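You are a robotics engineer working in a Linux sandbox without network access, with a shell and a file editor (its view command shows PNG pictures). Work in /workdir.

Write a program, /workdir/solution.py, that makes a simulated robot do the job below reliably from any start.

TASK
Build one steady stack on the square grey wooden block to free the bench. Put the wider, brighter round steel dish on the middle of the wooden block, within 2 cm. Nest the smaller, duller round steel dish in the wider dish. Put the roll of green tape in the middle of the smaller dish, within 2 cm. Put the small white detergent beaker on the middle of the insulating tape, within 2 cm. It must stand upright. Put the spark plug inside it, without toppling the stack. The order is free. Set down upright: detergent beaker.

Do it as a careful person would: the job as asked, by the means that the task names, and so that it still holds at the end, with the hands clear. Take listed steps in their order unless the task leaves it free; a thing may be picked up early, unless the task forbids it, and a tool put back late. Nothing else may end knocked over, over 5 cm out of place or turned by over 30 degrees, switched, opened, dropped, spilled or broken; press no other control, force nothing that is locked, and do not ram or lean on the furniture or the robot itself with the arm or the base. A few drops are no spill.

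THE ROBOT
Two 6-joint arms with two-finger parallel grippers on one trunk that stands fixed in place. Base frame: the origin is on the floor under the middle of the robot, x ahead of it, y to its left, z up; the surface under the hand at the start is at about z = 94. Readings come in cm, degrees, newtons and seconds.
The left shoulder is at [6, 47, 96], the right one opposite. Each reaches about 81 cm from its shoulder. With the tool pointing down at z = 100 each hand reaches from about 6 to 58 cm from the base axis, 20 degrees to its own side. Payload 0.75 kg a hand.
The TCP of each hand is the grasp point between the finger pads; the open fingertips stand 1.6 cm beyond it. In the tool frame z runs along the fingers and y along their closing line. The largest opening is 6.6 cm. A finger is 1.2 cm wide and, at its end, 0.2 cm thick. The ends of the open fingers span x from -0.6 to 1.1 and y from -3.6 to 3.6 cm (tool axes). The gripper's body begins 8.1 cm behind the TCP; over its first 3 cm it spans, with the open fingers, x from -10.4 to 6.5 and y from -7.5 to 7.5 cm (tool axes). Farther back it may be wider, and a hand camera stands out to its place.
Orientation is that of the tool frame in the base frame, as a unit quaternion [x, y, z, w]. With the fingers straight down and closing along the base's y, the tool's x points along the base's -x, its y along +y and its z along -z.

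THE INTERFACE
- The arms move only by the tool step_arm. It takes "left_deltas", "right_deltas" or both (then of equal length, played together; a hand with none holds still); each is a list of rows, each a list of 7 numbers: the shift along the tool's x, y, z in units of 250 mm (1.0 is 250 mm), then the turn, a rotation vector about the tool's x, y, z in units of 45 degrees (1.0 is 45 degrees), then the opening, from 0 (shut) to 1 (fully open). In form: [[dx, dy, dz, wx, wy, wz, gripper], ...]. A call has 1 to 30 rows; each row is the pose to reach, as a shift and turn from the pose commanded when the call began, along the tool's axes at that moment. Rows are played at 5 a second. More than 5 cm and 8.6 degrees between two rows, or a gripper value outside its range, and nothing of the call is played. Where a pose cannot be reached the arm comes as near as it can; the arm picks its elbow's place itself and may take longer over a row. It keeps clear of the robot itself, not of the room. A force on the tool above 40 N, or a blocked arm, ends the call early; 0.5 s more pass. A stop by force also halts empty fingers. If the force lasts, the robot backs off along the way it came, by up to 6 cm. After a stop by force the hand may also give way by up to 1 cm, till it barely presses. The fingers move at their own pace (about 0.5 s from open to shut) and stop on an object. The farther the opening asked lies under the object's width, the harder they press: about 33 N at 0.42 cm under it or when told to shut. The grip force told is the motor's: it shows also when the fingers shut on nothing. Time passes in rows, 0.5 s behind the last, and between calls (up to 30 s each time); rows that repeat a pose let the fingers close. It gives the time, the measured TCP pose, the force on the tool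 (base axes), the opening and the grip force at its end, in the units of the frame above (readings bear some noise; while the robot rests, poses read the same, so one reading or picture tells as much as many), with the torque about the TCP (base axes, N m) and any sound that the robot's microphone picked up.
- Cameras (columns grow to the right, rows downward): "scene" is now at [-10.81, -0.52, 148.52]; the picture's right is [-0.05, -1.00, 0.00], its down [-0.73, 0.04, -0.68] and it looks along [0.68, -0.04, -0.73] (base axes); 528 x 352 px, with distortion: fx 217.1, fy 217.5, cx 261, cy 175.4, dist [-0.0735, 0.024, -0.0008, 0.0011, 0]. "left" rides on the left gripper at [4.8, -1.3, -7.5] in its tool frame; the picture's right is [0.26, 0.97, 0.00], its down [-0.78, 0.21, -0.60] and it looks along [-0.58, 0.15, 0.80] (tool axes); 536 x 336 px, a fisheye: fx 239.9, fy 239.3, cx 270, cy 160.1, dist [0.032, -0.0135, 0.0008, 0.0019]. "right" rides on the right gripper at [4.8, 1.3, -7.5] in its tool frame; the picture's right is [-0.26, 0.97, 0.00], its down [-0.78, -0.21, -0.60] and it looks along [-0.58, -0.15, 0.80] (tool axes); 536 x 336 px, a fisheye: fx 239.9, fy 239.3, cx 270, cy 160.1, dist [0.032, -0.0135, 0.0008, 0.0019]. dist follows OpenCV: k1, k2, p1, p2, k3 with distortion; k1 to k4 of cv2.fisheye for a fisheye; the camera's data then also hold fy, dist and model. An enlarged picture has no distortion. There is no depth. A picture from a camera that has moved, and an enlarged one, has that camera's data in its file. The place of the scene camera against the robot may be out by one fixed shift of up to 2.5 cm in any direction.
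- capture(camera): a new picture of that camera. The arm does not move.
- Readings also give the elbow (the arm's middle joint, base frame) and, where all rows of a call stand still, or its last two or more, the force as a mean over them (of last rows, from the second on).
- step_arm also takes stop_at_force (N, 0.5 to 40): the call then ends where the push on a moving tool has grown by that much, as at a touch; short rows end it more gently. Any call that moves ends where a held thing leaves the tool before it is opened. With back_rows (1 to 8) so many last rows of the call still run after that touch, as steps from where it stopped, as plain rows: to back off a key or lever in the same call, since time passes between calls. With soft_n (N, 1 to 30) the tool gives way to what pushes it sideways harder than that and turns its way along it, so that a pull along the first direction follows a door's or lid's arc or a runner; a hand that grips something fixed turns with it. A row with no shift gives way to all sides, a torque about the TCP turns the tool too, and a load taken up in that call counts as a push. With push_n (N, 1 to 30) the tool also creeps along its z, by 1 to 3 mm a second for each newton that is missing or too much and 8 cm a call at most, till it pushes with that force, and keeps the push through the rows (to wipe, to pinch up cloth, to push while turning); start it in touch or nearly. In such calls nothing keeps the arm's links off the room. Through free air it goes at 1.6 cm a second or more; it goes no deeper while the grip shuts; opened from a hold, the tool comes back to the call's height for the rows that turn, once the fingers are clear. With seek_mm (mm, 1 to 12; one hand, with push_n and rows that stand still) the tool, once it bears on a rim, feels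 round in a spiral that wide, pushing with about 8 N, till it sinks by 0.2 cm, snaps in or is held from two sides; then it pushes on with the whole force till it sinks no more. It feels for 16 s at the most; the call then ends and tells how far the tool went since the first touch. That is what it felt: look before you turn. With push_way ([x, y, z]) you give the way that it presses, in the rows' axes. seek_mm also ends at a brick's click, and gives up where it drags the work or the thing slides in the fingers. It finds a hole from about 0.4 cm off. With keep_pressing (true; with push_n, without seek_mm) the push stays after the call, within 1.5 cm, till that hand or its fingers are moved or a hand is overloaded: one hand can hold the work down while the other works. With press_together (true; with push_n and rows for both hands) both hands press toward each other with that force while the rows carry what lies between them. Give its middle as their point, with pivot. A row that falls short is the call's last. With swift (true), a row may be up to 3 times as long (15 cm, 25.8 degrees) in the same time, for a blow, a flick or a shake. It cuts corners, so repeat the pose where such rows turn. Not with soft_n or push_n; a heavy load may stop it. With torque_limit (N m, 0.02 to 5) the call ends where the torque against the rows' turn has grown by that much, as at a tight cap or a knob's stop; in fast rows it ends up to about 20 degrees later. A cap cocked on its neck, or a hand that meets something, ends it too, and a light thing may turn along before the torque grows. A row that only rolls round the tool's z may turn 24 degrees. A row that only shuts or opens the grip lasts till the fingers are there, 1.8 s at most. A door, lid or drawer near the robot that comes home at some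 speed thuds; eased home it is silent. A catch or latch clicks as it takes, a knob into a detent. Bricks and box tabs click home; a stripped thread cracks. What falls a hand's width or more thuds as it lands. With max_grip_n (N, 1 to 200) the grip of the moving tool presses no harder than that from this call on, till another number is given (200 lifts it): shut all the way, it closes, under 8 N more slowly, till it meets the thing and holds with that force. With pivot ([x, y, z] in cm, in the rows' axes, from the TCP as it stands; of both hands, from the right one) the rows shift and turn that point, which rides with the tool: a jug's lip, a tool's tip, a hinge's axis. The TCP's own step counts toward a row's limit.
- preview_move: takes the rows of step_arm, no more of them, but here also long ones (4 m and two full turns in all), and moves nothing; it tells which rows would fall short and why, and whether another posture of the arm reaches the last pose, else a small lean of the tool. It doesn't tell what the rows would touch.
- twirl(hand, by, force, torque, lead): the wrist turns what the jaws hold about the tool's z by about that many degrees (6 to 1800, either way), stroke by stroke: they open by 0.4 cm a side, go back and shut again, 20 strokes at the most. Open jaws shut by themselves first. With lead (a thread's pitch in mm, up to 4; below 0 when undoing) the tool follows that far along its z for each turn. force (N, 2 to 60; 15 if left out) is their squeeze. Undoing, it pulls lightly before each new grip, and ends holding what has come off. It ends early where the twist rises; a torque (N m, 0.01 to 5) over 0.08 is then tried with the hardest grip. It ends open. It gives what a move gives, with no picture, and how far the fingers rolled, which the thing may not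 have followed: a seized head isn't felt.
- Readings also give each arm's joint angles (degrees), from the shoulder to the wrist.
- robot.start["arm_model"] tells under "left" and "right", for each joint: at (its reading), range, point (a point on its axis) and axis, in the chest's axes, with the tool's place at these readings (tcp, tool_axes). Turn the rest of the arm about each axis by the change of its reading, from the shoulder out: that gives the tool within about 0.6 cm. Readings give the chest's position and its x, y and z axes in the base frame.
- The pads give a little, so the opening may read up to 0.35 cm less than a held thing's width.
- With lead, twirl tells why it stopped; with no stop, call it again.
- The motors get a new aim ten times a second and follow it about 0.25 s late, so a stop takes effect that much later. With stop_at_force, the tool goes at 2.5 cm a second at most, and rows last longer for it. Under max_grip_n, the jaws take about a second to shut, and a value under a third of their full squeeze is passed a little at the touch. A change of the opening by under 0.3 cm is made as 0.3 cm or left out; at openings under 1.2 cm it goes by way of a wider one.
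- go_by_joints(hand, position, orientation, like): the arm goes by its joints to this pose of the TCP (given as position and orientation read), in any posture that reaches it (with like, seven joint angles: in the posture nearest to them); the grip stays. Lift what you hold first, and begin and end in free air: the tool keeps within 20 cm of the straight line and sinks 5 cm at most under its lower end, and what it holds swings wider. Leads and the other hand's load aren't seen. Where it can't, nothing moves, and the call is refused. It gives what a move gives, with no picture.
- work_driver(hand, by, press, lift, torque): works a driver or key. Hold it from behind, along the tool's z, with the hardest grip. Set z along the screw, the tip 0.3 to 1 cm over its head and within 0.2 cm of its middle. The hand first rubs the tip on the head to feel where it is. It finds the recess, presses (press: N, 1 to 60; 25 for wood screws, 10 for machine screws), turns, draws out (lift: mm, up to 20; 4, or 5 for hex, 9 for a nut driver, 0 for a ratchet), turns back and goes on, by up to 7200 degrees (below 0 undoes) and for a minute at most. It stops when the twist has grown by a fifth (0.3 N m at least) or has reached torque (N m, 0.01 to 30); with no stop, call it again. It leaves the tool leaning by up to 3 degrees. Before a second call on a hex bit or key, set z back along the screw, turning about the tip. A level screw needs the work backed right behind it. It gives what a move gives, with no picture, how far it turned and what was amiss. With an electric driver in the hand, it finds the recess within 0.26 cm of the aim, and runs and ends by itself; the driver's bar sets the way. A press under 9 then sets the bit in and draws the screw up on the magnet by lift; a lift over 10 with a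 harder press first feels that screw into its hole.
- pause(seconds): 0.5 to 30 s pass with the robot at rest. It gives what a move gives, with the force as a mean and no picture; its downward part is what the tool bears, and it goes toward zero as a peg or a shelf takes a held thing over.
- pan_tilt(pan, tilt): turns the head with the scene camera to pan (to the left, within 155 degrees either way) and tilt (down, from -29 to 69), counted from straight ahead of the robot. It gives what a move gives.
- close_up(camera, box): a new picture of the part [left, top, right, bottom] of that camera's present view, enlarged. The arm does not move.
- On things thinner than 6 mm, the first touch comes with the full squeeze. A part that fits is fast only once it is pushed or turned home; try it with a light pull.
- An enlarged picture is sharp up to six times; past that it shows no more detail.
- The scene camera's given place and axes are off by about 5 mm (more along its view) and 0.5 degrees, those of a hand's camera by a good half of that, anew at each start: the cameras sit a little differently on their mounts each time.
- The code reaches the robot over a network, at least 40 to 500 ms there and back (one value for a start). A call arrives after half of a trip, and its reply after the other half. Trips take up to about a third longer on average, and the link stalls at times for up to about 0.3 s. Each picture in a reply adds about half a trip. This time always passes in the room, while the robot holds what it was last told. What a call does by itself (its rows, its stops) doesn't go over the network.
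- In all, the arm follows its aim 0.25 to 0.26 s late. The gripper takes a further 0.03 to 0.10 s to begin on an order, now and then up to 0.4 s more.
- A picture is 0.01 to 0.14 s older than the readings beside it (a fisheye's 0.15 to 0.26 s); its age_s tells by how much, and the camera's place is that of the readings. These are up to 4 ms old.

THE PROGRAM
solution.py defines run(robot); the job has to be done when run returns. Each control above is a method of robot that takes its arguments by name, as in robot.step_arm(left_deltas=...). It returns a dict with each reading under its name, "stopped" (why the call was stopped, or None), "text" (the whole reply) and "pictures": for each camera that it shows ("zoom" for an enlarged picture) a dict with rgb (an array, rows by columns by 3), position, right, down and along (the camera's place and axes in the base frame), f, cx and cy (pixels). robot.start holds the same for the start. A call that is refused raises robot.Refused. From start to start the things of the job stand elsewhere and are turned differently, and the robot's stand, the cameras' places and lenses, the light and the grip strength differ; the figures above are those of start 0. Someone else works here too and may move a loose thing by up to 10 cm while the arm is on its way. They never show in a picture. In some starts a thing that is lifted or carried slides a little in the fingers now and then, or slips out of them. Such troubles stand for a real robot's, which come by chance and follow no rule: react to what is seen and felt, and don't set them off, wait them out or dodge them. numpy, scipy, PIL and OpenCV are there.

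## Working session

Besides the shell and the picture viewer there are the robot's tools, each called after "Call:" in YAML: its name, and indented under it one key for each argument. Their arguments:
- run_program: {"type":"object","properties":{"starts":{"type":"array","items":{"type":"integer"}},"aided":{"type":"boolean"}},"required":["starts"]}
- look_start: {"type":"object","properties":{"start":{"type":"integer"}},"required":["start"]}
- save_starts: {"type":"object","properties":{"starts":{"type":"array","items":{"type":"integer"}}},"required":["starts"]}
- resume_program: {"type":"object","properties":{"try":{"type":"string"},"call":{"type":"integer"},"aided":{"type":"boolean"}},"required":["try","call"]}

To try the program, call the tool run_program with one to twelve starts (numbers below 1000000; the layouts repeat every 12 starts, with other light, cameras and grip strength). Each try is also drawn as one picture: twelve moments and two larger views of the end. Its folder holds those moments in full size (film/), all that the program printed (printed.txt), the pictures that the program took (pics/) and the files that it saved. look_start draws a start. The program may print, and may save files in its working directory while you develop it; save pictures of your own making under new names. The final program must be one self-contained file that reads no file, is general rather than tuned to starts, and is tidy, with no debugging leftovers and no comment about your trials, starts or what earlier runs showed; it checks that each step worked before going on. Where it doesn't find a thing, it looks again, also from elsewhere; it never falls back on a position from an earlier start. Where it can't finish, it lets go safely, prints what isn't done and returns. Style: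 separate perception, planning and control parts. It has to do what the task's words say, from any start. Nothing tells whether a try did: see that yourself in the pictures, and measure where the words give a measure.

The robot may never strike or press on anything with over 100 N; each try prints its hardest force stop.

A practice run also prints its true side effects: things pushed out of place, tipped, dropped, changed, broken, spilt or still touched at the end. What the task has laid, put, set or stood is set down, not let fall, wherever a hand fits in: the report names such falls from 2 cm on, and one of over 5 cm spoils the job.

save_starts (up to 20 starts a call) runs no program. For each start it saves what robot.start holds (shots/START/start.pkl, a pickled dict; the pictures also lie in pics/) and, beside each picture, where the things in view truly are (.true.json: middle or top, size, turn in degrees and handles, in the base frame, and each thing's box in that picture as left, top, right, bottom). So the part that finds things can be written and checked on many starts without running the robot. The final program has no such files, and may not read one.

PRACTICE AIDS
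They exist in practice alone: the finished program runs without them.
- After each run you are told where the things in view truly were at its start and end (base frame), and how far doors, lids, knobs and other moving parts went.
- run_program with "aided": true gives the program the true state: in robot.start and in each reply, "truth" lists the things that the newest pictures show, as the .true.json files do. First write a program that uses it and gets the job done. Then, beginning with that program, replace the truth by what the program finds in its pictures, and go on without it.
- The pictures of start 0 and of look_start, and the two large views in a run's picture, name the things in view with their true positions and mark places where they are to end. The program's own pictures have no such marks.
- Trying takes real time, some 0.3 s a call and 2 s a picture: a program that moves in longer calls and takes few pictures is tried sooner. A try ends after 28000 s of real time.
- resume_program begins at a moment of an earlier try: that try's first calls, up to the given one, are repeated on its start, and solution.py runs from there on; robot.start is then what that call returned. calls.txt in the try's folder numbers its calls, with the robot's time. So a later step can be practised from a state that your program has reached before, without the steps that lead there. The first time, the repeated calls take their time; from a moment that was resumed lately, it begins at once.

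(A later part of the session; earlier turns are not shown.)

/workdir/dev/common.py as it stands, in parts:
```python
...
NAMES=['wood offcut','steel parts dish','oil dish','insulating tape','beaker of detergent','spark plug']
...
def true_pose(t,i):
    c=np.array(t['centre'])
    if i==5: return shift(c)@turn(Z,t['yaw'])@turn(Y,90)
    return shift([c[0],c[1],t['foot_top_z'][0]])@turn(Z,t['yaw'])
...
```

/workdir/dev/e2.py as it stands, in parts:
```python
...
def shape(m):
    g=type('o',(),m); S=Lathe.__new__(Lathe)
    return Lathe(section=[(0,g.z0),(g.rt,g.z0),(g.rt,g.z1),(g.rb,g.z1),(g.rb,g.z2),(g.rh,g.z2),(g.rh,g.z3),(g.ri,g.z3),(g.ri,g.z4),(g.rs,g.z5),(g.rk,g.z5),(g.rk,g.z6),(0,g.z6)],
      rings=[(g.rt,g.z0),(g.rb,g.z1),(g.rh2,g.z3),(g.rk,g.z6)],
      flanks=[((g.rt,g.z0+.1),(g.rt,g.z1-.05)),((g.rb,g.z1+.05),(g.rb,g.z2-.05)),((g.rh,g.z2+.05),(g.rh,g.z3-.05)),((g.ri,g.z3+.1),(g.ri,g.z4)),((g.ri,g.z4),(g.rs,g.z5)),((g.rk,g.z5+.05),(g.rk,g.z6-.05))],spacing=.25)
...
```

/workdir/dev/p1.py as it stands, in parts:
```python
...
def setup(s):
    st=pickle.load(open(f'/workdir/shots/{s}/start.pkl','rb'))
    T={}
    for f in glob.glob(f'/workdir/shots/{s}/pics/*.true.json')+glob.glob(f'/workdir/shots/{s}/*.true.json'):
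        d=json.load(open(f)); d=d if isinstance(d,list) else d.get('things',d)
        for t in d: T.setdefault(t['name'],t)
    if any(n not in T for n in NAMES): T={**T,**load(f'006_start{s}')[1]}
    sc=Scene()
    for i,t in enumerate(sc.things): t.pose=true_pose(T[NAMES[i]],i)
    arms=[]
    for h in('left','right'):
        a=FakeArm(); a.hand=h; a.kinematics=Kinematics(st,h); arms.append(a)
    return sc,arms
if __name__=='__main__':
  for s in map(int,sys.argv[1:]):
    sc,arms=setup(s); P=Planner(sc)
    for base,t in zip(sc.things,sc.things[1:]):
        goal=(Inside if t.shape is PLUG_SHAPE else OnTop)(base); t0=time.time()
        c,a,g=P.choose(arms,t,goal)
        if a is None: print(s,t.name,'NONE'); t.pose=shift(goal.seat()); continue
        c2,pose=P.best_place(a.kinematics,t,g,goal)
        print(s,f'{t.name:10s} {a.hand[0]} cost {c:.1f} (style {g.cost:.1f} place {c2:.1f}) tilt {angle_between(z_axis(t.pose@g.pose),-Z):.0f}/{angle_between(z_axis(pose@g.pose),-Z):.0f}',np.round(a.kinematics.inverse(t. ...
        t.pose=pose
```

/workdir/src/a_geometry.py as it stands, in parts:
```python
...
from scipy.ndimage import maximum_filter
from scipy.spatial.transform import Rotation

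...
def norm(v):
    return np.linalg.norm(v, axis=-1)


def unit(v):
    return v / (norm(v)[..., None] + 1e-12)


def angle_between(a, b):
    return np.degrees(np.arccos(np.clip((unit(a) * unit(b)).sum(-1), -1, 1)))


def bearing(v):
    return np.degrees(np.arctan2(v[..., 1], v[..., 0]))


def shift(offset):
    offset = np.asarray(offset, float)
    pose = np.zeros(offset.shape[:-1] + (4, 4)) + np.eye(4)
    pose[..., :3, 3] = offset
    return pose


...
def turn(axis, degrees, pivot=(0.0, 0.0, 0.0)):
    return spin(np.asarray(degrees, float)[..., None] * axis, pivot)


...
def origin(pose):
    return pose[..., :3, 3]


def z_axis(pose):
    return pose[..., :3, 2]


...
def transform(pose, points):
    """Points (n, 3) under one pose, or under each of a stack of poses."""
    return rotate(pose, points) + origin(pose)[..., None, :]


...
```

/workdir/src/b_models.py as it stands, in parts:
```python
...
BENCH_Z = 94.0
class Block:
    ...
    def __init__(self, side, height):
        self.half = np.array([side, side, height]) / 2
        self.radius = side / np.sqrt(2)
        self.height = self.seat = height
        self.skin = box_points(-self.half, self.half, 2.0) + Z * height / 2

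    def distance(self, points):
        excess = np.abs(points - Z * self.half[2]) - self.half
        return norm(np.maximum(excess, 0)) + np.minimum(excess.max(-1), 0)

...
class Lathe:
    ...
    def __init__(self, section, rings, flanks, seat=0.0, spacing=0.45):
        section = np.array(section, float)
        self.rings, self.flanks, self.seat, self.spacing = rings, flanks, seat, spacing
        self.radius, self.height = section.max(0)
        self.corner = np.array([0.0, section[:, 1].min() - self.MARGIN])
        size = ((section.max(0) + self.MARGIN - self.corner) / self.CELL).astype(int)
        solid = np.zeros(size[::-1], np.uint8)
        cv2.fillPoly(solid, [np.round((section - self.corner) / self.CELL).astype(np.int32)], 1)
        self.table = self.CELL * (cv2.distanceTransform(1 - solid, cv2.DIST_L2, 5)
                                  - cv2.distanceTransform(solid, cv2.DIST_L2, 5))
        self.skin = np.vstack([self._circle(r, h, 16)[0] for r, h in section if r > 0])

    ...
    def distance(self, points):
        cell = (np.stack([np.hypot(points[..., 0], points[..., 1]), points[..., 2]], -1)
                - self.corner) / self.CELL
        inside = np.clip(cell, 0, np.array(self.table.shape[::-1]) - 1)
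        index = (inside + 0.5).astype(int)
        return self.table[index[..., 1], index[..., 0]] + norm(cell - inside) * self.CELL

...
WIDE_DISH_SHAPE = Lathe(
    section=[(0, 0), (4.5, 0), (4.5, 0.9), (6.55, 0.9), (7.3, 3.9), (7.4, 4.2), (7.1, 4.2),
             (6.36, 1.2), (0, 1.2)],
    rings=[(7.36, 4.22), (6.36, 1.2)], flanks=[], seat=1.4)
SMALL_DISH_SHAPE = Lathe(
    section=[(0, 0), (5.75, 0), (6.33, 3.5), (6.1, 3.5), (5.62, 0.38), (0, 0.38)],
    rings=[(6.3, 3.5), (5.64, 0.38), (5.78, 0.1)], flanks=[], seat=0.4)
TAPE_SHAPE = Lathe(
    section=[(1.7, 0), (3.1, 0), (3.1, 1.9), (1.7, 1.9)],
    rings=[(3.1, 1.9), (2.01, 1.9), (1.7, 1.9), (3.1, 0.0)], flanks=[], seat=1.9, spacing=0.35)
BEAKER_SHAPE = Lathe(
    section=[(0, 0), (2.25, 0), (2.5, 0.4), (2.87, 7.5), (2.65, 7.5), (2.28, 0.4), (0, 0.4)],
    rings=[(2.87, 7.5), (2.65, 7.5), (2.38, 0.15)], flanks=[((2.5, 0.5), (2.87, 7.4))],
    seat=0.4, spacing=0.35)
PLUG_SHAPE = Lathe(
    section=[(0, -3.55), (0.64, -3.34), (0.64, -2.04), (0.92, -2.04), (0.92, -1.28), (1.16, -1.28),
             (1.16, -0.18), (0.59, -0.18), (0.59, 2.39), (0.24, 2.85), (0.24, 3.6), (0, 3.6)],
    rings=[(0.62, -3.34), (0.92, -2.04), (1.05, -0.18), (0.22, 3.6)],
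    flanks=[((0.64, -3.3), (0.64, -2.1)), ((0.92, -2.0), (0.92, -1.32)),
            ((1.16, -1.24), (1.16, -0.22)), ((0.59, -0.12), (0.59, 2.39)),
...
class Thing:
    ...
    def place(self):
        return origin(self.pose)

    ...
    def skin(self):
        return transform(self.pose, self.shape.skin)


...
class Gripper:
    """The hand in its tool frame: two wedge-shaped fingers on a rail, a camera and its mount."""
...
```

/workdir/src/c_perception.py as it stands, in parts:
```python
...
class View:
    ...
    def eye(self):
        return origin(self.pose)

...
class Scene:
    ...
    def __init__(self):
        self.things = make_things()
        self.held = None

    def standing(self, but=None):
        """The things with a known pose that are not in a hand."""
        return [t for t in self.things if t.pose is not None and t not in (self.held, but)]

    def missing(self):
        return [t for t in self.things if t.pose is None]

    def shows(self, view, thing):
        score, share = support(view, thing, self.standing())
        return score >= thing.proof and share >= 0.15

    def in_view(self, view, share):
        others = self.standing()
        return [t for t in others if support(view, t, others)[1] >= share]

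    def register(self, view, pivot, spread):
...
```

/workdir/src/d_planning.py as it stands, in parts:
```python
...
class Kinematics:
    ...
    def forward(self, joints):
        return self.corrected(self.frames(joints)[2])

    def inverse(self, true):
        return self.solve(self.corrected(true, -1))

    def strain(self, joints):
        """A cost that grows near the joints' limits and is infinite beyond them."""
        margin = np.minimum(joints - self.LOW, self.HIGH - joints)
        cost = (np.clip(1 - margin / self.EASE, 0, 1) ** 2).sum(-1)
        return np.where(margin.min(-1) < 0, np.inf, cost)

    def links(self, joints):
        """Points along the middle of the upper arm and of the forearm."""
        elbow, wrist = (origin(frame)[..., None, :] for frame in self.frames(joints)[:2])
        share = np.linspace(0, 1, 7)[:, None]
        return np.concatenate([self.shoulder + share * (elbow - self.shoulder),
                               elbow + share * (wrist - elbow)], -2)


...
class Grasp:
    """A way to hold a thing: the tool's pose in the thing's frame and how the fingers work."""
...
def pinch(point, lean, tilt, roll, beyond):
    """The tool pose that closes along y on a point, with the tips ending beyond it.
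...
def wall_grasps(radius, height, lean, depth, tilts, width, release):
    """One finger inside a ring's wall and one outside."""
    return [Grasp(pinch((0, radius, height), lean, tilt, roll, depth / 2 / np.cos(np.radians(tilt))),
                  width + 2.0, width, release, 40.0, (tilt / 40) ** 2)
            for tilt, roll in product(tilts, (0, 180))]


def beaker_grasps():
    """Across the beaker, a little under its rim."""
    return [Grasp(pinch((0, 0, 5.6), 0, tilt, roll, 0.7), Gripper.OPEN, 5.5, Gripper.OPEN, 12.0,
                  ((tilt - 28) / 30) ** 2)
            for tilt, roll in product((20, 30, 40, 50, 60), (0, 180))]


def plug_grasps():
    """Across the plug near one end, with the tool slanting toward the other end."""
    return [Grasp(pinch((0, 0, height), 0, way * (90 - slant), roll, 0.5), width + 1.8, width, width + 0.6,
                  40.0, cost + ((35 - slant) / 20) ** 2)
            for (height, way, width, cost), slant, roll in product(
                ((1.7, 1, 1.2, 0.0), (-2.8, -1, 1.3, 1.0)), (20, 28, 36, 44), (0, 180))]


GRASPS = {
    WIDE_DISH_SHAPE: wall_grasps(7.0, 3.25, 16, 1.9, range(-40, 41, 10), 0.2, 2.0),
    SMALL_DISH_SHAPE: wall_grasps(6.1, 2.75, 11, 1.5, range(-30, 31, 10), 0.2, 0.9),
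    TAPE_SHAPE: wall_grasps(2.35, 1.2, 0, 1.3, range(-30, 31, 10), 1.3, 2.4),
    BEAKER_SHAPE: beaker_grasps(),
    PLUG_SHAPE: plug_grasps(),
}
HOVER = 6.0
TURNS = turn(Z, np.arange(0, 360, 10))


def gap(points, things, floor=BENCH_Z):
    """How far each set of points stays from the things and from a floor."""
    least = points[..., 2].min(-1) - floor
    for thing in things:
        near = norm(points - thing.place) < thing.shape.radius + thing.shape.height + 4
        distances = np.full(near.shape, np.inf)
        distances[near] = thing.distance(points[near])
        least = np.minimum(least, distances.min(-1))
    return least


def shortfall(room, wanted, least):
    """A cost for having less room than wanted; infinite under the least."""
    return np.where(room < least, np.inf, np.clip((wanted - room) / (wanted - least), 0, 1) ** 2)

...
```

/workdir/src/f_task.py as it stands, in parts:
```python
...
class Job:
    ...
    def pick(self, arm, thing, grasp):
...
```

View /tmp/s.png

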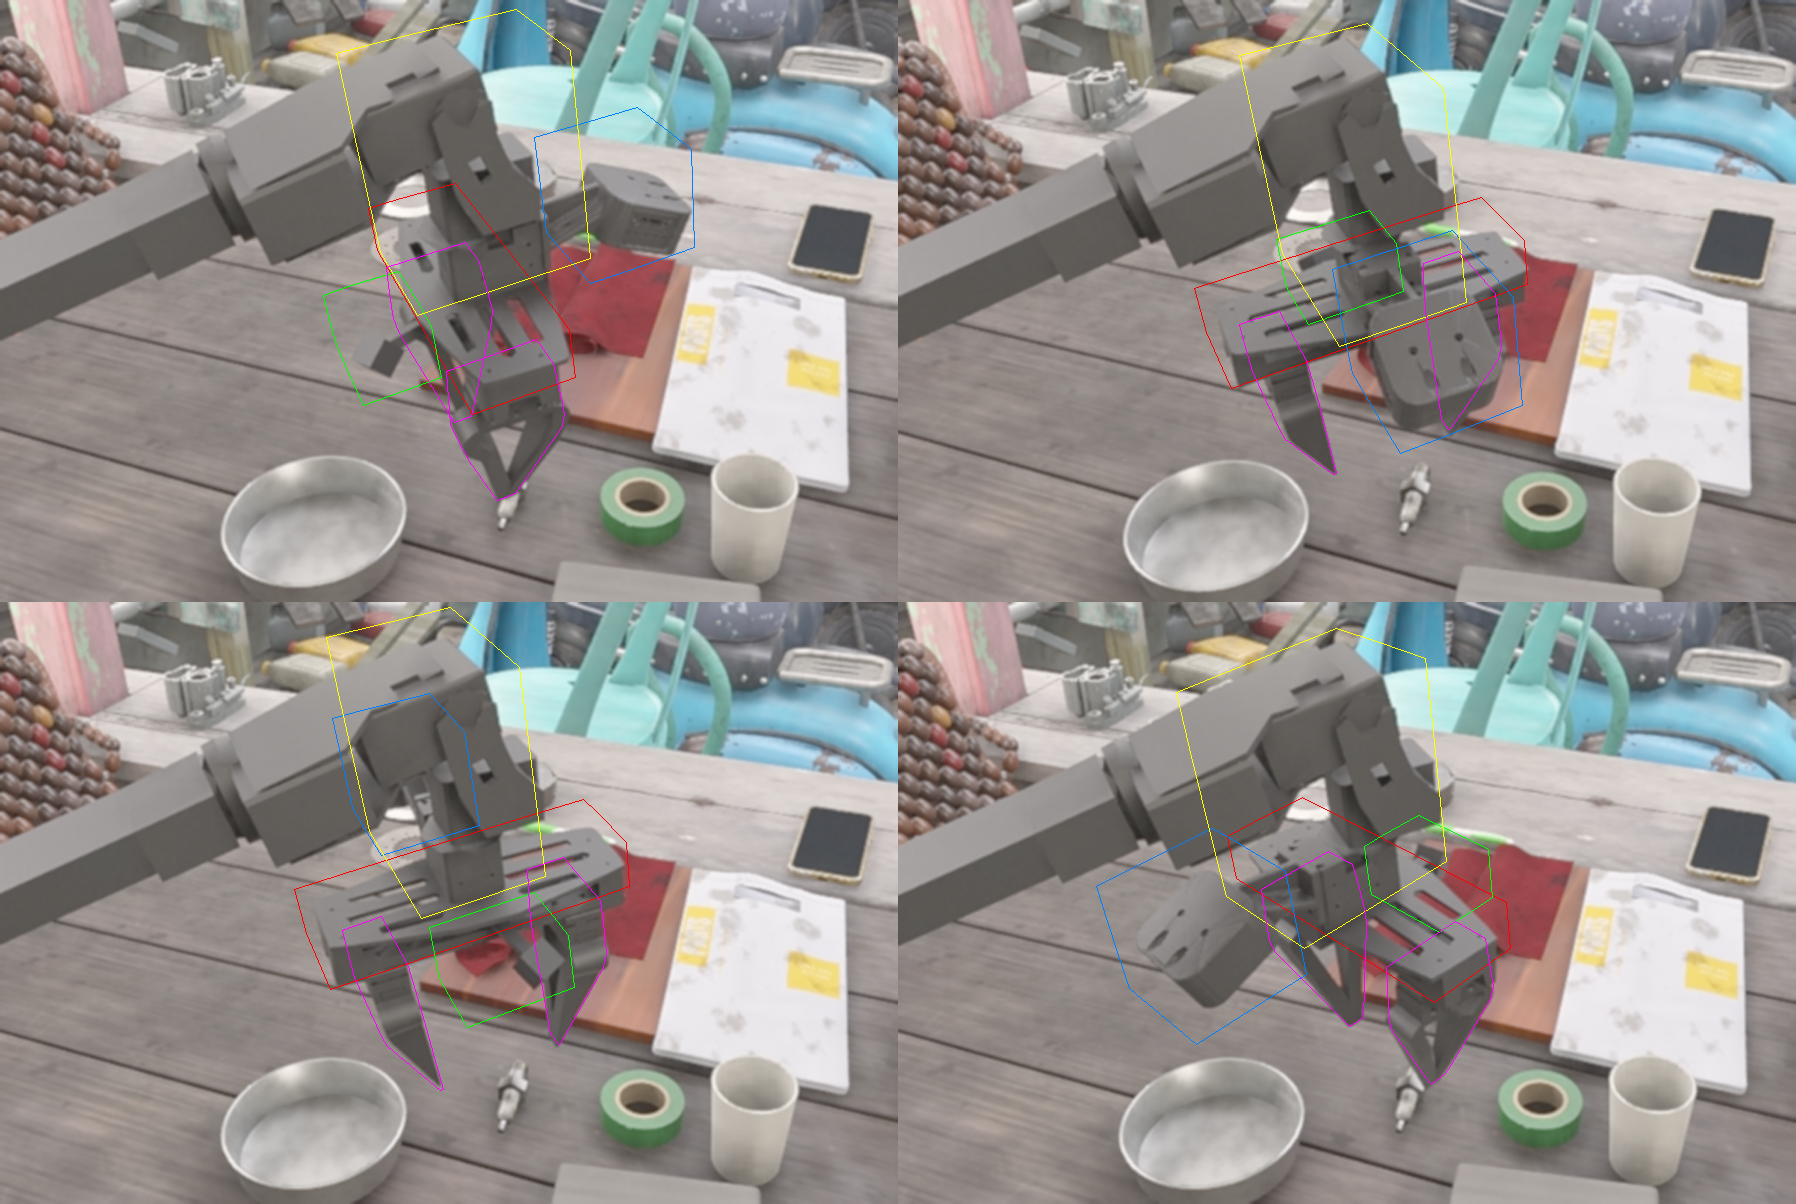

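```bash
cd /workdir && python3 - <<'E'
p='src/d_planning.py'; s=open(p).read()
a=s.index('def beaker_grasps')
s=s[:a]+'''def beaker_grasps():
    """Across the beaker, a little under its rim; the hand's camera sees most from the lower side."""
    return [Grasp(pinch((0, 0, 5.6), 0, tilt, roll, 0.7), Gripper.OPEN, 5.5, Gripper.OPEN, 12.0,
                  ((tilt - 28) / 30) ** 2 + cost)
            for tilt, (roll, cost) in product((10, 20, 30, 40, 50, 60, 70), ((0, 0.6), (180, 0.0)))]


def plug_grasps():
    """Across the plug's insulator, slanting toward its thread, or straight across its middle."""
    return [Grasp(pinch((0, 0, height), 0, 90 - slant, roll, 0.5), width + 1.8, width, width + 0.6, 40.0, cost)
            for (height, slant, width, cost), roll in product(
                ((1.7, 44, 1.2, 0.2), (1.7, 36, 1.2, 0.0), (1.7, 28, 1.2, 0.2), (1.7, 20, 1.2, 0.6),
                 (0.6, 10, 1.2, 0.0), (0.6, 0, 1.2, 0.0), (0.6, -15, 1.2, 0.2), (0.6, -30, 1.2, 0.6)), (0, 180))]


GRASPS = {
    WIDE_DISH_SHAPE: wall_grasps(7.0, 3.25, 16, 1.9, range(-40, 41, 10), 0.2, 2.0),
    SMALL_DISH_SHAPE: wall_grasps(6.1, 2.75, 11, 1.5, range(-40, 41, 10), 0.2, 0.9),
    TAPE_SHAPE: wall_grasps(2.35, 1.2, 0, 1.3, range(-50, 51, 10), 1.3, 2.4),
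    BEAKER_SHAPE: beaker_grasps(),
    PLUG_SHAPE: plug_grasps(),
}
HOVER = 6.0
TURNS = turn(Z, np.arange(0, 360, 10))


def gap(points, things):
    """How far each set of points stays from the things."""
    least = np.full(points.shape[:-2], np.inf)
    for thing in things:
        near = norm(points - thing.place) < thing.shape.radius + thing.shape.height + 4
        distances = np.full(near.shape, np.inf)
        distances[near] = thing.distance(points[near])
        least = np.minimum(least, distances.min(-1))
    return least


def shortfall(room, wanted, least):
    """A cost for having less room than wanted; infinite under the least."""
    return np.where(room < least, np.inf, np.clip((wanted - room) / (wanted - least), 0, 1) ** 2)


def backed_off(tool, distance):
    return tool @ shift(-distance * Z)


def raised(tool, height):
    return shift(height * Z) @ tool


@dataclass
class OnTop:
    """The goal of standing upright on the middle of another thing."""
    base: Thing

    def seat(self):
        return self.base.place + self.base.shape.seat * Z

    def options(self, thing, grasp):
        """The poses that meet the goal, and their costs."""
        return shift(self.seat()) @ TURNS, 0.0

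    def met_by(self, thing, within):
        off = thing.place - self.seat()
        return norm(off[:2]) < within and abs(off[2]) < 0.7 and angle_between(z_axis(thing.pose), Z) < 7


class Inside(OnTop):
    """The goal of a rod that leans inside a cup, let go as low as the fingers fit."""

    LEANS, OFFSETS, DROPS = np.array(list(product(
        np.arange(6, 31, 4), np.arange(-1.5, 0.6, 0.25), np.arange(0.3, 2.5, 0.3)))).T

    def options(self, thing, grasp):
        poses = (shift(self.seat() + np.outer(self.OFFSETS, X) + np.outer(self.DROPS, Z)) @ turn(Y, self.LEANS)
                 @ shift(thing.shape.height * Z) @ turn(Z, 180 - bearing(z_axis(grasp.pose))))
        fingers = transform(poses @ grasp.pose, np.vstack(Gripper.fingers(grasp.release)))
        rod = transform(poses, thing.shape.skin[thing.shape.skin[:, 2] > -2.5])
        costs = (3 * shortfall(gap(fingers, [self.base]), 0.6, 0.15)
                 + 3 * shortfall(gap(rod, [self.base]), 0.8, 0.3) + 0.7 * self.DROPS ** 2 - self.LEANS / 30)
        about_cup = shift(self.seat()) @ TURNS @ shift(-self.seat())
        return about_cup @ poses[costs.argmin()], costs.min()

    def met_by(self, thing, within):
        off = thing.place - self.seat()
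        return norm(off[:2]) < self.base.shape.radius - 0.8 and 0 < off[2] < self.base.shape.height - 2


@dataclass
class Aside:
    """The goal of resting in one of some poses on the free bench."""
    poses: np.ndarray
    costs: np.ndarray
    base = None

    @staticmethod
    def seat():
        return BENCH_Z * Z

    def options(self, thing, grasp):
        return (self.poses[:, None] @ TURNS).reshape(-1, 4, 4), np.repeat(self.costs, len(TURNS))


@dataclass
class Move:
    """A planned pick and place."""
    cost: float
    thing: Thing = None
    goal: object = None
    arm: object = None
    grasp: Grasp = None


class Planner:
    """Chooses moves, grasps, places and routes that are within reach and clear of the things."""

    BODY = np.vstack(Gripper.BODY)
    BYSTANDERS_Z = BENCH_Z + 7.5
    DETOUR = 3.0

    def __init__(self, scene, arms):
        self.scene, self.arms = scene, arms

    def rate(self, kinematics, tools, thing, opening):
        """The cost of taking or leaving a thing at each of the tool poses."""
        costs = np.full(tools.shape[:-2], np.inf)
        usable = z_axis(tools)[..., 2] < -0.3
        if usable.any():
            tools = tools[usable]
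            joints = kinematics.inverse(np.stack([tools, backed_off(tools, HOVER), raised(tools, HOVER)]))
            costs[usable] = kinematics.strain(joints).max(0)
            tools, joints = (part[np.isfinite(costs[usable])] for part in (tools, joints[0]))
            if len(tools):
                costs[np.isfinite(costs)] += self._crowding(tools, kinematics.links(joints), thing, opening)
        return costs

    def _crowding(self, tools, links, thing, opening):
        others = self.scene.standing(but=thing)
        stations = np.stack([tools, backed_off(tools, HOVER), backed_off(tools, 2)])
        fingers = transform(stations, np.vstack(Gripper.fingers(opening)))
        body = transform(stations[:2], self.BODY)
        ground = np.where(self.scene.margin(body[0]) > -3, BENCH_Z + 2, self.BYSTANDERS_Z)
        return (3 * shortfall(gap(fingers, others).min(0), 1.2, -0.35)
                + shortfall(fingers[0, ..., 2].min(-1) - BENCH_Z, 0.5, 0.2)
                + 3 * shortfall(gap(body, others).min(0), 3.5, 0.8)
                + 3 * shortfall(np.maximum(body[0, ..., 2] - ground, -3.9).min(-1), 1.5, -4.0)
                + shortfall(body[0, ..., 2].min(-1) - BENCH_Z, 4.0, 2.5)
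                + 3 * shortfall(gap(links, others), 8.0, 5.0))

    def pick_costs(self, arm, thing, grasp, poses):
        """The cost of each way round a thing for a grasp, at each of its poses."""
        return grasp.cost + self.rate(arm.kinematics, poses[..., None, :, :] @ TURNS @ grasp.pose,
                                      thing, grasp.opening)

    def best_place(self, arm, thing, grasp, goal):
        """The best pose at the goal for a thing in a grasp, with its cost."""
        poses, extra = goal.options(thing, grasp)
        costs = extra + self.rate(arm.kinematics, poses @ grasp.pose, thing, grasp.release)
        return costs.min(), poses[costs.argmin()]

    def _holds(self, thing):
        return product(sorted(GRASPS[thing.shape], key=lambda grasp: grasp.cost), self.arms)

    def direct(self, thing, goal):
        """The cheapest single move of a thing to a goal; without a goal, the cheapest pick."""
        best = Move(np.inf)
        for grasp, arm in self._holds(thing):
            costs = self.pick_costs(arm, thing, grasp, thing.pose)
            cost, grasp = costs.min(), replace(grasp, pose=TURNS[costs.argmin()] @ grasp.pose)
            if cost < best.cost and goal is not None:
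                cost += self.best_place(arm, thing, grasp, goal)[0]
            if cost < best.cost:
                best = Move(cost, thing, goal, arm, grasp)
        return best

    def aside(self, thing, goal=None):
        """Free places on the bench for a thing, rated by how well it goes on to a goal from there."""
        spots = self.scene.work_area().mean(0) + np.array(list(product(*[range(-40, 41, 5)] * 2, [0])))
        room = np.minimum(gap(spots[:, None] + Z, self.scene.standing(but=thing)) - 2, self.scene.margin(spots))
        room -= thing.shape.reach
        spots, room = (part[np.argsort(-room)[:24]][np.sort(-room)[:24] < 0] for part in (spots, room))
        rest, period = thing.rests[0]
        attitudes = turn(Z, np.arange(0, max(period, 1), 30)) @ rest
        poses = (shift(spots)[:, None] @ attitudes).reshape(-1, 4, 4)
        costs = np.repeat(shortfall(room, 5.0, 0.0), len(attitudes))
        if goal is not None:
            onward = np.full(len(poses), np.inf)
            for grasp, arm in self._holds(thing):
                placing = self.best_place(arm, thing, grasp, goal)[0]
                if placing + grasp.cost < onward.min(initial=np.inf) + 1:
                    onward = np.minimum(onward, placing + self.pick_costs(arm, thing, grasp, poses).min(-1))
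            costs += onward
        best = np.argsort(costs)[:16]
        return Aside(poses[best], costs[best] + self.DETOUR)

    def move(self, thing, goal):
        """The next move that takes a thing to its goal, directly or by way of a free place."""
        moves = [self.direct(thing, goal)]
        if moves[0].cost > self.DETOUR + 2:
            moves.append(self.direct(thing, self.aside(thing, goal)))
        return min(moves, key=lambda move: move.cost)

    def route(self, kinematics, start, end, opening, load=None):
        """Joint corners up, across and down, with the arm raised as little as keeps it clear."""
        points = np.vstack(Gripper.fingers(opening) + [self.BODY] + ([] if load is None else [load]))
        share, things = np.linspace(0, 1, 17)[:, None], self.scene.standing()
        best = -np.inf, None
        for lifts in sorted(product((0, 4, 8, 13, 19, 26), repeat=2), key=lambda pair: sum(pair) + max(pair)):
            first, last = (joints - lift * np.eye(6)[1] for joints, lift in zip((start, end), lifts))
            across = first + share * (last - first)
            swept = transform(kinematics.forward(across), points)
            room = min(gap(swept, things).min(), swept[..., 2].min() - self.BYSTANDERS_Z + 1,
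                       gap(kinematics.links(across), things).min() - 4)
            if room > best[0]:
                best = room, [start, first, last, end]
            if room >= 2.0:
                break
        return np.array(best[1])


'''
open(p,'w').write(s)
p='src/b_models.py'; s=open(p).read()
s=s.replace("        self.radius = side / np.sqrt(2)\n","        self.radius = self.reach = side / np.sqrt(2)\n")
s=s.replace("        self.radius, self.height = section.max(0)\n","        self.radius, self.height = section.max(0)\n        self.reach = max(self.radius, -section[:, 1].min())\n")
open(p,'w').write(s)
p='src/c_perception.py'; s=open(p).read()
s=s.replace('''        self.held = None

    def standing''','''        self.held = None
        self.footprints = np.zeros((0, 3))

    def note_footprint(self, thing):
        self.footprints = np.vstack([self.footprints, thing.skin() * (1, 1, 0) + BENCH_Z * Z])

    def work_area(self):
        """The corners of the part of the bench that lies between the places where the things stood."""
        return self.footprints[ConvexHull(self.footprints[:, :2]).vertices]

    def margin(self, points):
        """How far inside the work area each point lies, seen from above."""
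        corners = self.work_area()
        inward = np.cross(Z, unit(np.roll(corners, -1, 0) - corners))
        return (points @ inward.T - (corners * inward).sum(1)).min(-1)

    def standing''')
open(p,'w').write(s)
p='src/a_geometry.py'; s=open(p).read()
s=s.replace("from scipy.spatial.transform","from scipy.spatial import ConvexHull\nfrom scipy.spatial.transform")
open(p,'w').write(s)
p='dev/p1.py'; s=open(p).read()
s=s[:s.index("if __name__")].replace("t.pose=true_pose(T[NAMES[i]],i)","t.pose=true_pose(T[NAMES[i]],i); sc.note_footprint(t)")+'''if __name__=='__main__':
  for s in map(int,sys.argv[1:]):
    sc,arms=setup(s); P=Planner(sc,arms)
    for base,t in zip(sc.things,sc.things[1:]):
      goal=(Inside if t.shape is PLUG_SHAPE else OnTop)(base)
      for k in range(3):
        t0=time.time(); m=P.move(t,goal); a,g=m.arm,m.grasp
        if a is None: print(s,t.name,'NONE'); t.pose=shift(goal.seat()); break
        c2,pose=P.best_place(a,t,g,m.goal)
        if m.cost>2 or m.goal is not goal or t.shape in(PLUG_SHAPE,BEAKER_SHAPE): print(s,f'{t.name[:6]} {a.hand[0]} {"" if m.goal is goal else "ASIDE"} c{m.cost:.1f} (st{g.cost:.1f} pl{c2:.1f}) tilt {angle_between(z_axis(t.pose@g.pose),-Z):.0f}/{angle_between(z_axis(pose@g.pose),-Z):.0f} camx {(pose@g.pose)[2,0]:.1f}',np.round(a.kinematics.inverse(t.pose@g.pose)).astype(int).tolist(),np.round(a.kinematics.inverse(pose@g.pose)).astype(int).tolist(),f'{time.time()-t0:.1f}s', (np.round(origin(pose)-m.goal.seat(),1).tolist(),round(angle_between(z_axis(pose),Z))) if t.shape is PLUG_SHAPE or m.goal is not goal else '')
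        t.pose=pose
        if m.goal is goal: break
'''
open(p,'w').write(s)
E
cd dev; python3 p1.py 0 1 2 3 4 5 6 7 8 9 10 11
```

```text
0 small  l  c2.7 (st0.6 pl2.1) tilt 32/32 camx 0.5 [-58, 33, 71, 28, 91, 81] [-66, 37, 53, -15, 62, -130] 0.2s 
0 tape l  c5.6 (st0.6 pl3.7) tilt 30/30 camx 0.5 [-53, 55, 36, 18, 64, 143] [-68, 45, 40, 10, 66, 160] 1.5s 
0 beaker r  c0.0 (st0.0 pl0.0) tilt 30/30 camx -0.5 [32, 33, 65, 25, 64, -56] [69, 24, 60, -30, 94, 87] 0.1s 
0 spark  l  c5.6 (st0.2 pl4.6) tilt 44/52 camx 0.8 [-59, 20, 98, 46, 32, -67] [-59, 36, 49, -31, 52, -139] 4.4s ([0.0, -0.4, 6.0], 6)
1 tape l  c2.6 (st0.0 pl0.5) tilt 0/0 camx 0.0 [-33, 44, 49, 0, 87, 136] [-38, 16, 78, 0, 85, 122] 0.2s 
1 beaker l  c0.1 (st0.0 pl0.0) tilt 30/30 camx -0.5 [-50, 39, 54, 19, 63, -41] [-25, 13, 75, -29, 84, 76] 0.1s 
1 spark  l ASIDE c9.2 (st0.0 pl9.2) tilt 10/22 camx 0.2 [-20, 44, 50, 9, 89, 70] [-51, 46, 49, -5, 63, 128] 2.6s ([43.2, -0.5, 1.2], 90)
1 spark  l  c5.4 (st0.2 pl4.3) tilt 44/52 camx 0.8 [-66, 48, 54, 44, 65, -81] [-15, 22, 69, -51, 100, -79] 2.8s ([-0.2, -0.3, 6.0], 6)
2 beaker r  c0.0 (st0.0 pl0.0) tilt 30/30 camx -0.5 [9, 20, 83, 31, 72, -85] [62, 17, 71, -30, 98, 100] 0.1s 
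2 spark  r ASIDE c10.3 (st0.2 pl8.4) tilt 15/15 camx -0.3 [37, 47, 45, 14, 82, -68] [25, 6, 105, -14, 76, 119] 3.6s ([34.2, -38.1, 1.2], 90)
2 spark  r  c5.4 (st0.2 pl4.3) tilt 44/52 camx 0.8 [-14, 7, 115, 44, 77, -122] [73, 15, 79, -51, 98, -79] 3.9s ([0.3, -0.2, 6.0], 6)
3 beaker l  c0.4 (st0.2 pl0.0) tilt 40/40 camx -0.6 [-24, 43, 51, -37, 67, 68] [-30, 29, 58, -39, 86, 80] 0.1s 
3 spark  l ASIDE c8.5 (st0.0 pl8.4) tilt 10/0 camx -0.0 [-15, 44, 51, 3, 76, -105] [-16, 35, 64, 0, 81, 44] 2.6s ([51.4, 33.8, 1.2], 90)
3 spark  l  c5.4 (st0.2 pl4.3) tilt 44/52 camx 0.8 [1, 21, 97, -52, 51, 91] [-25, 28, 62, -52, 86, -93] 2.7s ([-0.1, -0.4, 6.0], 6)
4 beaker l  c0.8 (st0.5 pl0.0) tilt 50/50 camx -0.8 [-26, 50, 44, -50, 76, 84] [-69, 26, 67, 50, 88, -91] 0.1s 
4 spark  l  c7.8 (st0.2 pl5.7) tilt 28/68 camx -0.9 [-6, 29, 78, -30, 70, -90] [-26, 34, 60, -67, 102, 99] 3.0s ([-0.2, -0.3, 6.0], 6)
5 beaker l  c0.1 (st0.0 pl0.0) tilt 30/30 camx -0.5 [-36, 40, 52, -12, 60, 25] [-61, 16, 72, 27, 78, -63] 0.1s 
5 spark  l  c5.9 (st0.0 pl5.7) tilt 36/60 camx 0.9 [-15, 17, 98, 14, 30, -23] [-26, 29, 64, -59, 100, -80] 3.7s ([-0.2, -0.3, 6.0], 6)
6 beaker l  c0.0 (st0.0 pl0.0) tilt 30/30 camx -0.5 [-22, 38, 56, -30, 80, 80] [-24, 16, 72, -29, 100, 103] 0.1s 
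6 spark  l ASIDE c8.4 (st0.0 pl8.4) tilt 0/0 camx 0.0 [2, 40, 56, 0, 84, -52] [-7, 10, 99, 0, 71, -97] 4.2s ([39.5, 41.6, 1.2], 90)
6 spark  l  c5.4 (st0.2 pl4.3) tilt 44/52 camx 0.8 [18, 17, 102, -42, 80, 122] [-13, 15, 79, -50, 101, -76] 4.4s ([-0.2, -0.3, 6.0], 6)
7 beaker l  c0.0 (st0.0 pl0.0) tilt 30/30 camx -0.5 [30, 35, 62, -29, 92, 106] [47, -19, 106, -29, 86, 77] 0.1s 
7 spark  l  c7.4 (st0.2 pl5.7) tilt 30/68 camx -0.9 [27, 29, 79, 26, 87, 78] [73, -18, 120, -66, 98, 106] 5.2s ([0.3, -0.2, 6.0], 6)
8 beaker l  c0.0 (st0.0 pl0.0) tilt 30/30 camx -0.5 [-34, 40, 53, -9, 58, 18] [-32, 23, 62, -30, 98, 95] 0.1s 
8 spark  l  c6.3 (st0.2 pl5.7) tilt 28/68 camx -0.9 [-27, 46, 51, 20, 102, 47] [-19, 22, 78, -66, 96, 104] 3.7s ([-0.2, -0.3, 6.0], 6)
9 beaker l  c0.0 (st0.0 pl0.0) tilt 30/30 camx -0.5 [-32, 40, 53, -29, 79, 77] [-44, 5, 84, -19, 66, 40] 0.1s 
9 spark  l  c7.7 (st0.2 pl5.7) tilt 30/68 camx -0.9 [-34, 8, 107, 20, 39, 121] [-26, 23, 76, -66, 99, 104] 3.2s ([-0.2, -0.3, 6.0], 6)
10 wide d l  c2.0 (st1.0 pl0.0) tilt 43/43 camx -0.6 [-59, 52, 43, -19, 46, 52] [-43, -20, 124, 2, 34, 22] 0.1s 
10 beaker l  c0.0 (st0.0 pl0.0) tilt 30/30 camx -0.5 [-43, 39, 54, -24, 67, 53] [-48, 9, 80, 30, 95, -96] 0.1s 
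10 spark  l ASIDE c8.6 (st0.0 pl8.6) tilt 10/0 camx 0.0 [-13, 39, 58, -7, 76, -45] [-42, 46, 45, 0, 88, 108] 3.4s ([45.8, 12.8, 1.2], 90)
10 spark  l  c5.4 (st0.2 pl4.3) tilt 44/52 camx 0.8 [-58, 42, 63, 45, 78, -100] [-4, 11, 84, -50, 99, -76] 4.0s ([-0.1, -0.4, 6.0], 6)
11 tape l  c7.8 (st0.6 pl1.7) tilt 30/30 camx -0.5 [-24, 51, 42, -28, 76, 71] [-31, 11, 90, -18, 54, 37] 0.9s 
11 beaker l  c0.9 (st0.0 pl0.0) tilt 30/30 camx -0.5 [-51, 44, 46, 21, 68, -46] [-28, 15, 73, -27, 78, 64] 0.1s 
11 spark  l ASIDE c9.0 (st0.0 pl8.8) tilt 10/10 camx 0.0 [-14, 19, 89, -10, 70, -14] [-9, 10, 99, -4, 61, 112] 2.7s ([42.5, 39.6, 1.2], 90)
11 spark  l  c5.4 (st0.2 pl4.3) tilt 44/52 camx 0.8 [8, 34, 77, -33, 98, 132] [-18, 27, 63, -51, 100, -83] 2.6s ([-0.2, -0.3, 6.0], 6)
```

```bash
cd /workdir && sed -i 's/turn(Z, 180 - bearing(z_axis(grasp.pose)))/turn(Z, -bearing(z_axis(grasp.pose)))/' src/d_planning.py && cd dev && python3 p1.py 0 1 2 3 4 5 6 7 8 9 10 11 | grep -E 'spark|tape'; python3 - <<'E'
from p1 import *
sc,arms=setup(9); t=sc.things[5]; b=sc.things[4]; goal=Inside(b)
for h,slant,roll in product((1.7,2.1),(10,20,28,36,44,52),(0,180)):
    g=Grasp(pinch((0,0,h),0,90-slant,roll,.5),3,1.2,1.8,40,0)
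    poses,c=goal.options(t,g); p=poses[0]
    low=transform(p,t.shape.skin)[:,2].min()-goal.seat()[2]
    print(h,slant,roll,f'c{c:.1f} low{low:.1f} lean{angle_between(z_axis(p),Z):.0f} tool{angle_between(z_axis(p@g.pose),-Z):.0f} fing{gap(transform(p@g.pose,np.vstack(Gripper.fingers(1.8))),[b]):.2f} rod{gap(transform(p,t.shape.skin[t.shape.skin[:,2]>-2.5]),[b]):.2f}',(origin(p)-goal.seat()).round(1))
E
```

```text
0 tape l  c5.6 (st0.6 pl3.7) tilt 30/30 camx 0.5 [-53, 55, 36, 18, 64, 143] [-68, 45, 40, 10, 66, 160] 1.6s 
0 spark  l ASIDE c5.9 (st0.0 pl5.9) tilt 10/10 camx -0.2 [-51, 36, 63, 4, 72, -26] [-54, 29, 74, 9, 81, -116] 3.0s ([33.8, 14.4, 1.2], 90)
0 spark  r  c2.9 (st0.0 pl1.9) tilt 36/28 camx 0.5 [67, 52, 43, -5, 50, 9] [67, 18, 67, -26, 84, -113] 0.3s ([0.3, 0.0, 4.7], 26)
1 tape l  c2.6 (st0.0 pl0.5) tilt 0/0 camx 0.0 [-33, 44, 49, 0, 87, 136] [-38, 16, 78, 0, 85, 122] 0.2s 
1 spark  l  c4.5 (st0.2 pl2.9) tilt 28/32 camx 0.5 [-27, 51, 42, 25, 100, -115] [-52, 9, 79, 29, 77, 115] 0.3s ([0.3, 0.1, 4.9], 30)
2 spark  r ASIDE c6.8 (st0.2 pl5.0) tilt 15/15 camx -0.3 [37, 47, 45, 14, 82, -68] [25, 6, 105, -14, 76, 119] 3.8s ([34.2, -38.1, 1.2], 90)
2 spark  r  c2.0 (st0.0 pl1.9) tilt 36/28 camx 0.5 [-10, 4, 114, 37, 73, -114] [60, 5, 83, -24, 78, -118] 0.3s ([0.3, 0.0, 4.7], 26)
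3 spark  l  c4.7 (st0.6 pl3.0) tilt 22/44 camx -0.7 [-24, 53, 37, 22, 89, 64] [-58, 20, 70, 39, 69, -66] 0.2s ([0.3, 0.0, 5.0], 26)
4 spark  l  c4.1 (st0.2 pl2.0) tilt 28/36 camx -0.6 [-6, 29, 78, -30, 70, -90] [-61, 19, 67, 32, 77, -64] 0.3s ([0.3, 0.0, 4.7], 26)
5 spark  l  c2.2 (st0.0 pl1.9) tilt 36/28 camx 0.5 [-15, 17, 98, 14, 30, -23] [-60, 17, 68, 24, 81, 119] 0.2s ([0.3, 0.0, 4.7], 26)
6 spark  l ASIDE c5.0 (st0.0 pl5.0) tilt 0/0 camx 0.0 [2, 40, 56, 0, 84, -52] [-7, 18, 89, 0, 73, -127] 4.4s ([44.5, 41.6, 1.2], 90)
6 spark  l  c2.0 (st0.0 pl1.9) tilt 36/28 camx 0.5 [12, 11, 106, -41, 58, 93] [-52, 3, 85, 25, 79, 117] 0.3s ([0.3, 0.1, 4.7], 26)
7 spark  l  c3.7 (st0.2 pl2.0) tilt 30/36 camx -0.6 [27, 29, 79, 26, 87, 78] [40, -29, 112, -23, 70, 42] 0.3s ([0.3, 0.0, 4.7], 26)
8 spark  l  c2.6 (st0.2 pl2.0) tilt 28/36 camx -0.6 [-27, 46, 51, 20, 102, 47] [-59, 9, 80, 32, 73, -63] 0.3s ([0.3, 0.0, 4.7], 26)
9 spark  l  c4.0 (st0.2 pl2.0) tilt 30/36 camx -0.6 [-34, 8, 107, 20, 39, 121] [-66, 11, 78, 34, 77, -70] 0.3s ([0.3, 0.0, 4.7], 26)
10 spark  l ASIDE c5.2 (st0.0 pl5.1) tilt 10/0 camx 0.0 [-13, 39, 58, -7, 76, -45] [-42, 46, 45, 0, 88, 108] 3.5s ([45.8, 12.8, 1.2], 90)
10 spark  l  c2.0 (st0.0 pl1.9) tilt 36/28 camx 0.5 [-56, 42, 61, 37, 78, -94] [-44, -3, 90, 23, 76, 124] 0.3s ([0.3, 0.1, 4.7], 26)
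11 tape l  c7.8 (st0.6 pl1.7) tilt 30/30 camx -0.5 [-24, 51, 42, -28, 76, 71] [-31, 11, 90, -18, 54, 37] 0.8s 
11 spark  l ASIDE c5.5 (st0.0 pl5.3) tilt 10/10 camx 0.0 [-14, 19, 89, -10, 70, -14] [-9, 10, 99, -4, 61, 112] 2.7s ([42.5, 39.6, 1.2], 90)
11 spark  l  c2.0 (st0.0 pl1.9) tilt 36/28 camx 0.5 [6, 30, 80, -28, 93, 130] [-51, 16, 70, 25, 81, 118] 0.3s ([0.3, 0.1, 4.7], 26)
1.7 10 0 c5.0 low2.4 lean26 tool54 fing0.25 rod0.85 [0.3 0.  5.6]
1.7 10 180 c3.3 low2.3 lean30 tool50 fing0.51 rod0.69 [0.3 0.  5.5]
1.7 20 0 c3.1 low2.0 lean30 tool40 fing0.38 rod0.65 [0.3 0.  5.2]
1.7 20 180 c2.1 low1.8 lean26 tool44 fing0.38 rod0.74 [0.3 0.  5. ]
1.7 28 0 c2.1 low1.7 lean30 tool32 fing0.42 rod0.62 [0.3 0.  4.9]
1.7 28 180 c1.2 low1.5 lean26 tool36 fing0.42 rod0.73 [0.3 0.  4.7]
1.7 36 0 c1.2 low1.5 lean26 tool28 fing0.43 rod0.73 [0.3 0.  4.7]
1.7 36 180 c0.7 low1.2 lean26 tool28 fing0.42 rod0.70 [0.3 0.  4.4]
1.7 44 0 c0.7 low1.2 lean22 tool24 fing0.43 rod0.82 [0.3 0.  4.5]
1.7 44 180 c0.3 low0.9 lean22 tool24 fing0.42 rod0.80 [0.3 0.  4.2]
1.7 52 0 c0.3 low1.2 lean22 tool16 fing0.57 rod0.90 [0.1 0.  4.5]
1.7 52 180 c0.2 low0.9 lean22 tool16 fing0.43 rod0.89 [0.1 0.  4.2]
2.1 10 0 c3.2 low2.4 lean26 tool54 fing0.57 rod0.85 [0.3 0.  5.6]
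2.1 10 180 c2.3 low2.1 lean26 tool54 fing0.52 rod0.82 [0.1 0.  5.3]
2.1 20 0 c1.8 low1.8 lean26 tool44 fing0.44 rod0.74 [0.3 0.  5. ]
2.1 20 180 c1.1 low1.5 lean26 tool44 fing0.45 rod0.73 [0.3 0.  4.7]
2.1 28 0 c1.2 low1.5 lean22 tool40 fing0.44 rod0.82 [0.3 0.  4.8]
2.1 28 180 c0.5 low1.2 lean22 tool40 fing0.46 rod0.82 [0.3 0.  4.5]
2.1 36 0 c0.5 low1.2 lean22 tool32 fing0.48 rod0.82 [0.3 0.  4.5]
2.1 36 180 c-0.1 low0.9 lean26 tool28 fing0.47 rod0.77 [0.1 0.  4.1]
2.1 44 0 c-0.0 low0.9 lean26 tool20 fing0.47 rod0.77 [0.1 0.  4.1]
2.1 44 180 c-0.2 low0.9 lean22 tool24 fing0.59 rod0.89 [0.1 0.  4.2]
2.1 52 0 c-0.2 low0.6 lean22 tool16 fing0.46 rod0.88 [0.1 0.  3.9]
2.1 52 180 c-0.3 low0.6 lean18 tool20 fing0.56 rod1.00 [0.1 0.  4. ]
```

```bash
cd /workdir && sed -i 's/((1.7, 44, 1.2, 0.2), (1.7, 36, 1.2, 0.0), (1.7, 28, 1.2, 0.2), (1.7, 20, 1.2, 0.6),/((1.9, 44, 1.2, 0.2), (1.9, 36, 1.2, 0.0), (1.9, 28, 1.2, 0.1), (1.9, 20, 1.2, 0.3),/' src/d_planning.py && cd dev && python3 - <<'E'
from p1 import *
def detail(P,m):
    k=m.arm.kinematics; tools=(m.thing.pose@m.grasp.pose)[None]
    stations = np.stack([tools, backed_off(tools, HOVER), backed_off(tools, 2)])
    body=transform(stations[:2],P.BODY); f=transform(stations,np.vstack(Gripper.fingers(m.grasp.opening)))
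    ground = np.where(P.scene.margin(body[0]) > -3, BENCH_Z + 2, P.BYSTANDERS_Z)
    print('  cost %.1f'%m.cost,'strain',k.strain(k.inverse(np.stack([tools,backed_off(tools,6),raised(tools,6)]))).ravel(),{t.name[:4]:(round(gap(body,[t]).min(),1),round(gap(f,[t]).min(),1)) for t in P.scene.standing(but=m.thing)},'ground',(body[0,...,2]-ground).min().round(1))
for s in (11,1):
    sc,arms=setup(s); P=Planner(sc,arms); t=sc.things[3]
    detail(P,P.direct(t,None)); a=P.aside(t); print(len(a.poses),origin(a.poses)[:3])
    for base,u in zip(sc.things,sc.things[1:3]): u.pose=shift(OnTop(base).seat())
    detail(P,P.direct(t,None)); detail(P,P.direct(t,OnTop(sc.things[2])))
    sc.things[4].pose=None; detail(P,P.direct(t,None))
E
```

```text
  cost 0.5 strain [0.01 0.01 0.08] {'wood': (np.float64(3.5), np.float64(3.4)), 'wide': (np.float64(inf), np.float64(inf)), 'smal': (np.float64(inf), np.float64(inf)), 'beak': (np.float64(6.0), np.float64(6.0)), 'spar': (np.float64(inf), np.float64(inf))} ground 1.1
0 []
  cost 6.1 strain [0.   0.01 0.28] {'wood': (np.float64(3.4), np.float64(4.8)), 'wide': (np.float64(0.8), np.float64(4.2)), 'smal': (np.float64(1.9), np.float64(5.2)), 'beak': (np.float64(inf), np.float64(6.8)), 'spar': (np.float64(inf), np.float64(inf))} ground -2.8
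  cost 7.8 strain [0.   0.01 0.28] {'wood': (np.float64(3.4), np.float64(4.8)), 'wide': (np.float64(0.8), np.float64(4.2)), 'smal': (np.float64(1.9), np.float64(5.2)), 'beak': (np.float64(inf), np.float64(6.8)), 'spar': (np.float64(inf), np.float64(inf))} ground -2.8
  cost 6.1 strain [0.   0.01 0.28] {'wood': (np.float64(3.4), np.float64(4.8)), 'wide': (np.float64(0.8), np.float64(4.2)), 'smal': (np.float64(1.9), np.float64(5.2)), 'spar': (np.float64(inf), np.float64(inf))} ground -2.8
  cost 0.0 strain [0.   0.02 0.02] {'wood': (np.float64(5.2), np.float64(1.4)), 'wide': (np.float64(inf), np.float64(inf)), 'smal': (np.float64(inf), np.float64(inf)), 'beak': (np.float64(3.3), np.float64(4.8)), 'spar': (np.float64(inf), np.float64(inf))} ground 6.7
4 [[38.17  4.49 94.  ]
 [43.17 -0.51 94.  ]
 [38.17  9.49 94.  ]]
  cost 2.1 strain [0.02 0.05 0.05] {'wood': (np.float64(5.4), np.float64(2.3)), 'wide': (np.float64(1.3), np.float64(1.1)), 'smal': (np.float64(1.3), np.float64(2.2)), 'beak': (np.float64(3.3), np.float64(5.1)), 'spar': (np.float64(inf), np.float64(inf))} ground 6.7
  cost 2.6 strain [0.02 0.05 0.05] {'wood': (np.float64(5.4), np.float64(2.3)), 'wide': (np.float64(1.3), np.float64(1.1)), 'smal': (np.float64(1.3), np.float64(2.2)), 'beak': (np.float64(3.3), np.float64(5.1)), 'spar': (np.float64(inf), np.float64(inf))} ground 6.7
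  cost 2.1 strain [0.02 0.05 0.05] {'wood': (np.float64(5.4), np.float64(2.3)), 'wide': (np.float64(1.3), np.float64(1.1)), 'smal': (np.float64(1.3), np.float64(2.2)), 'spar': (np.float64(inf), np.float64(inf))} ground 6.7
```

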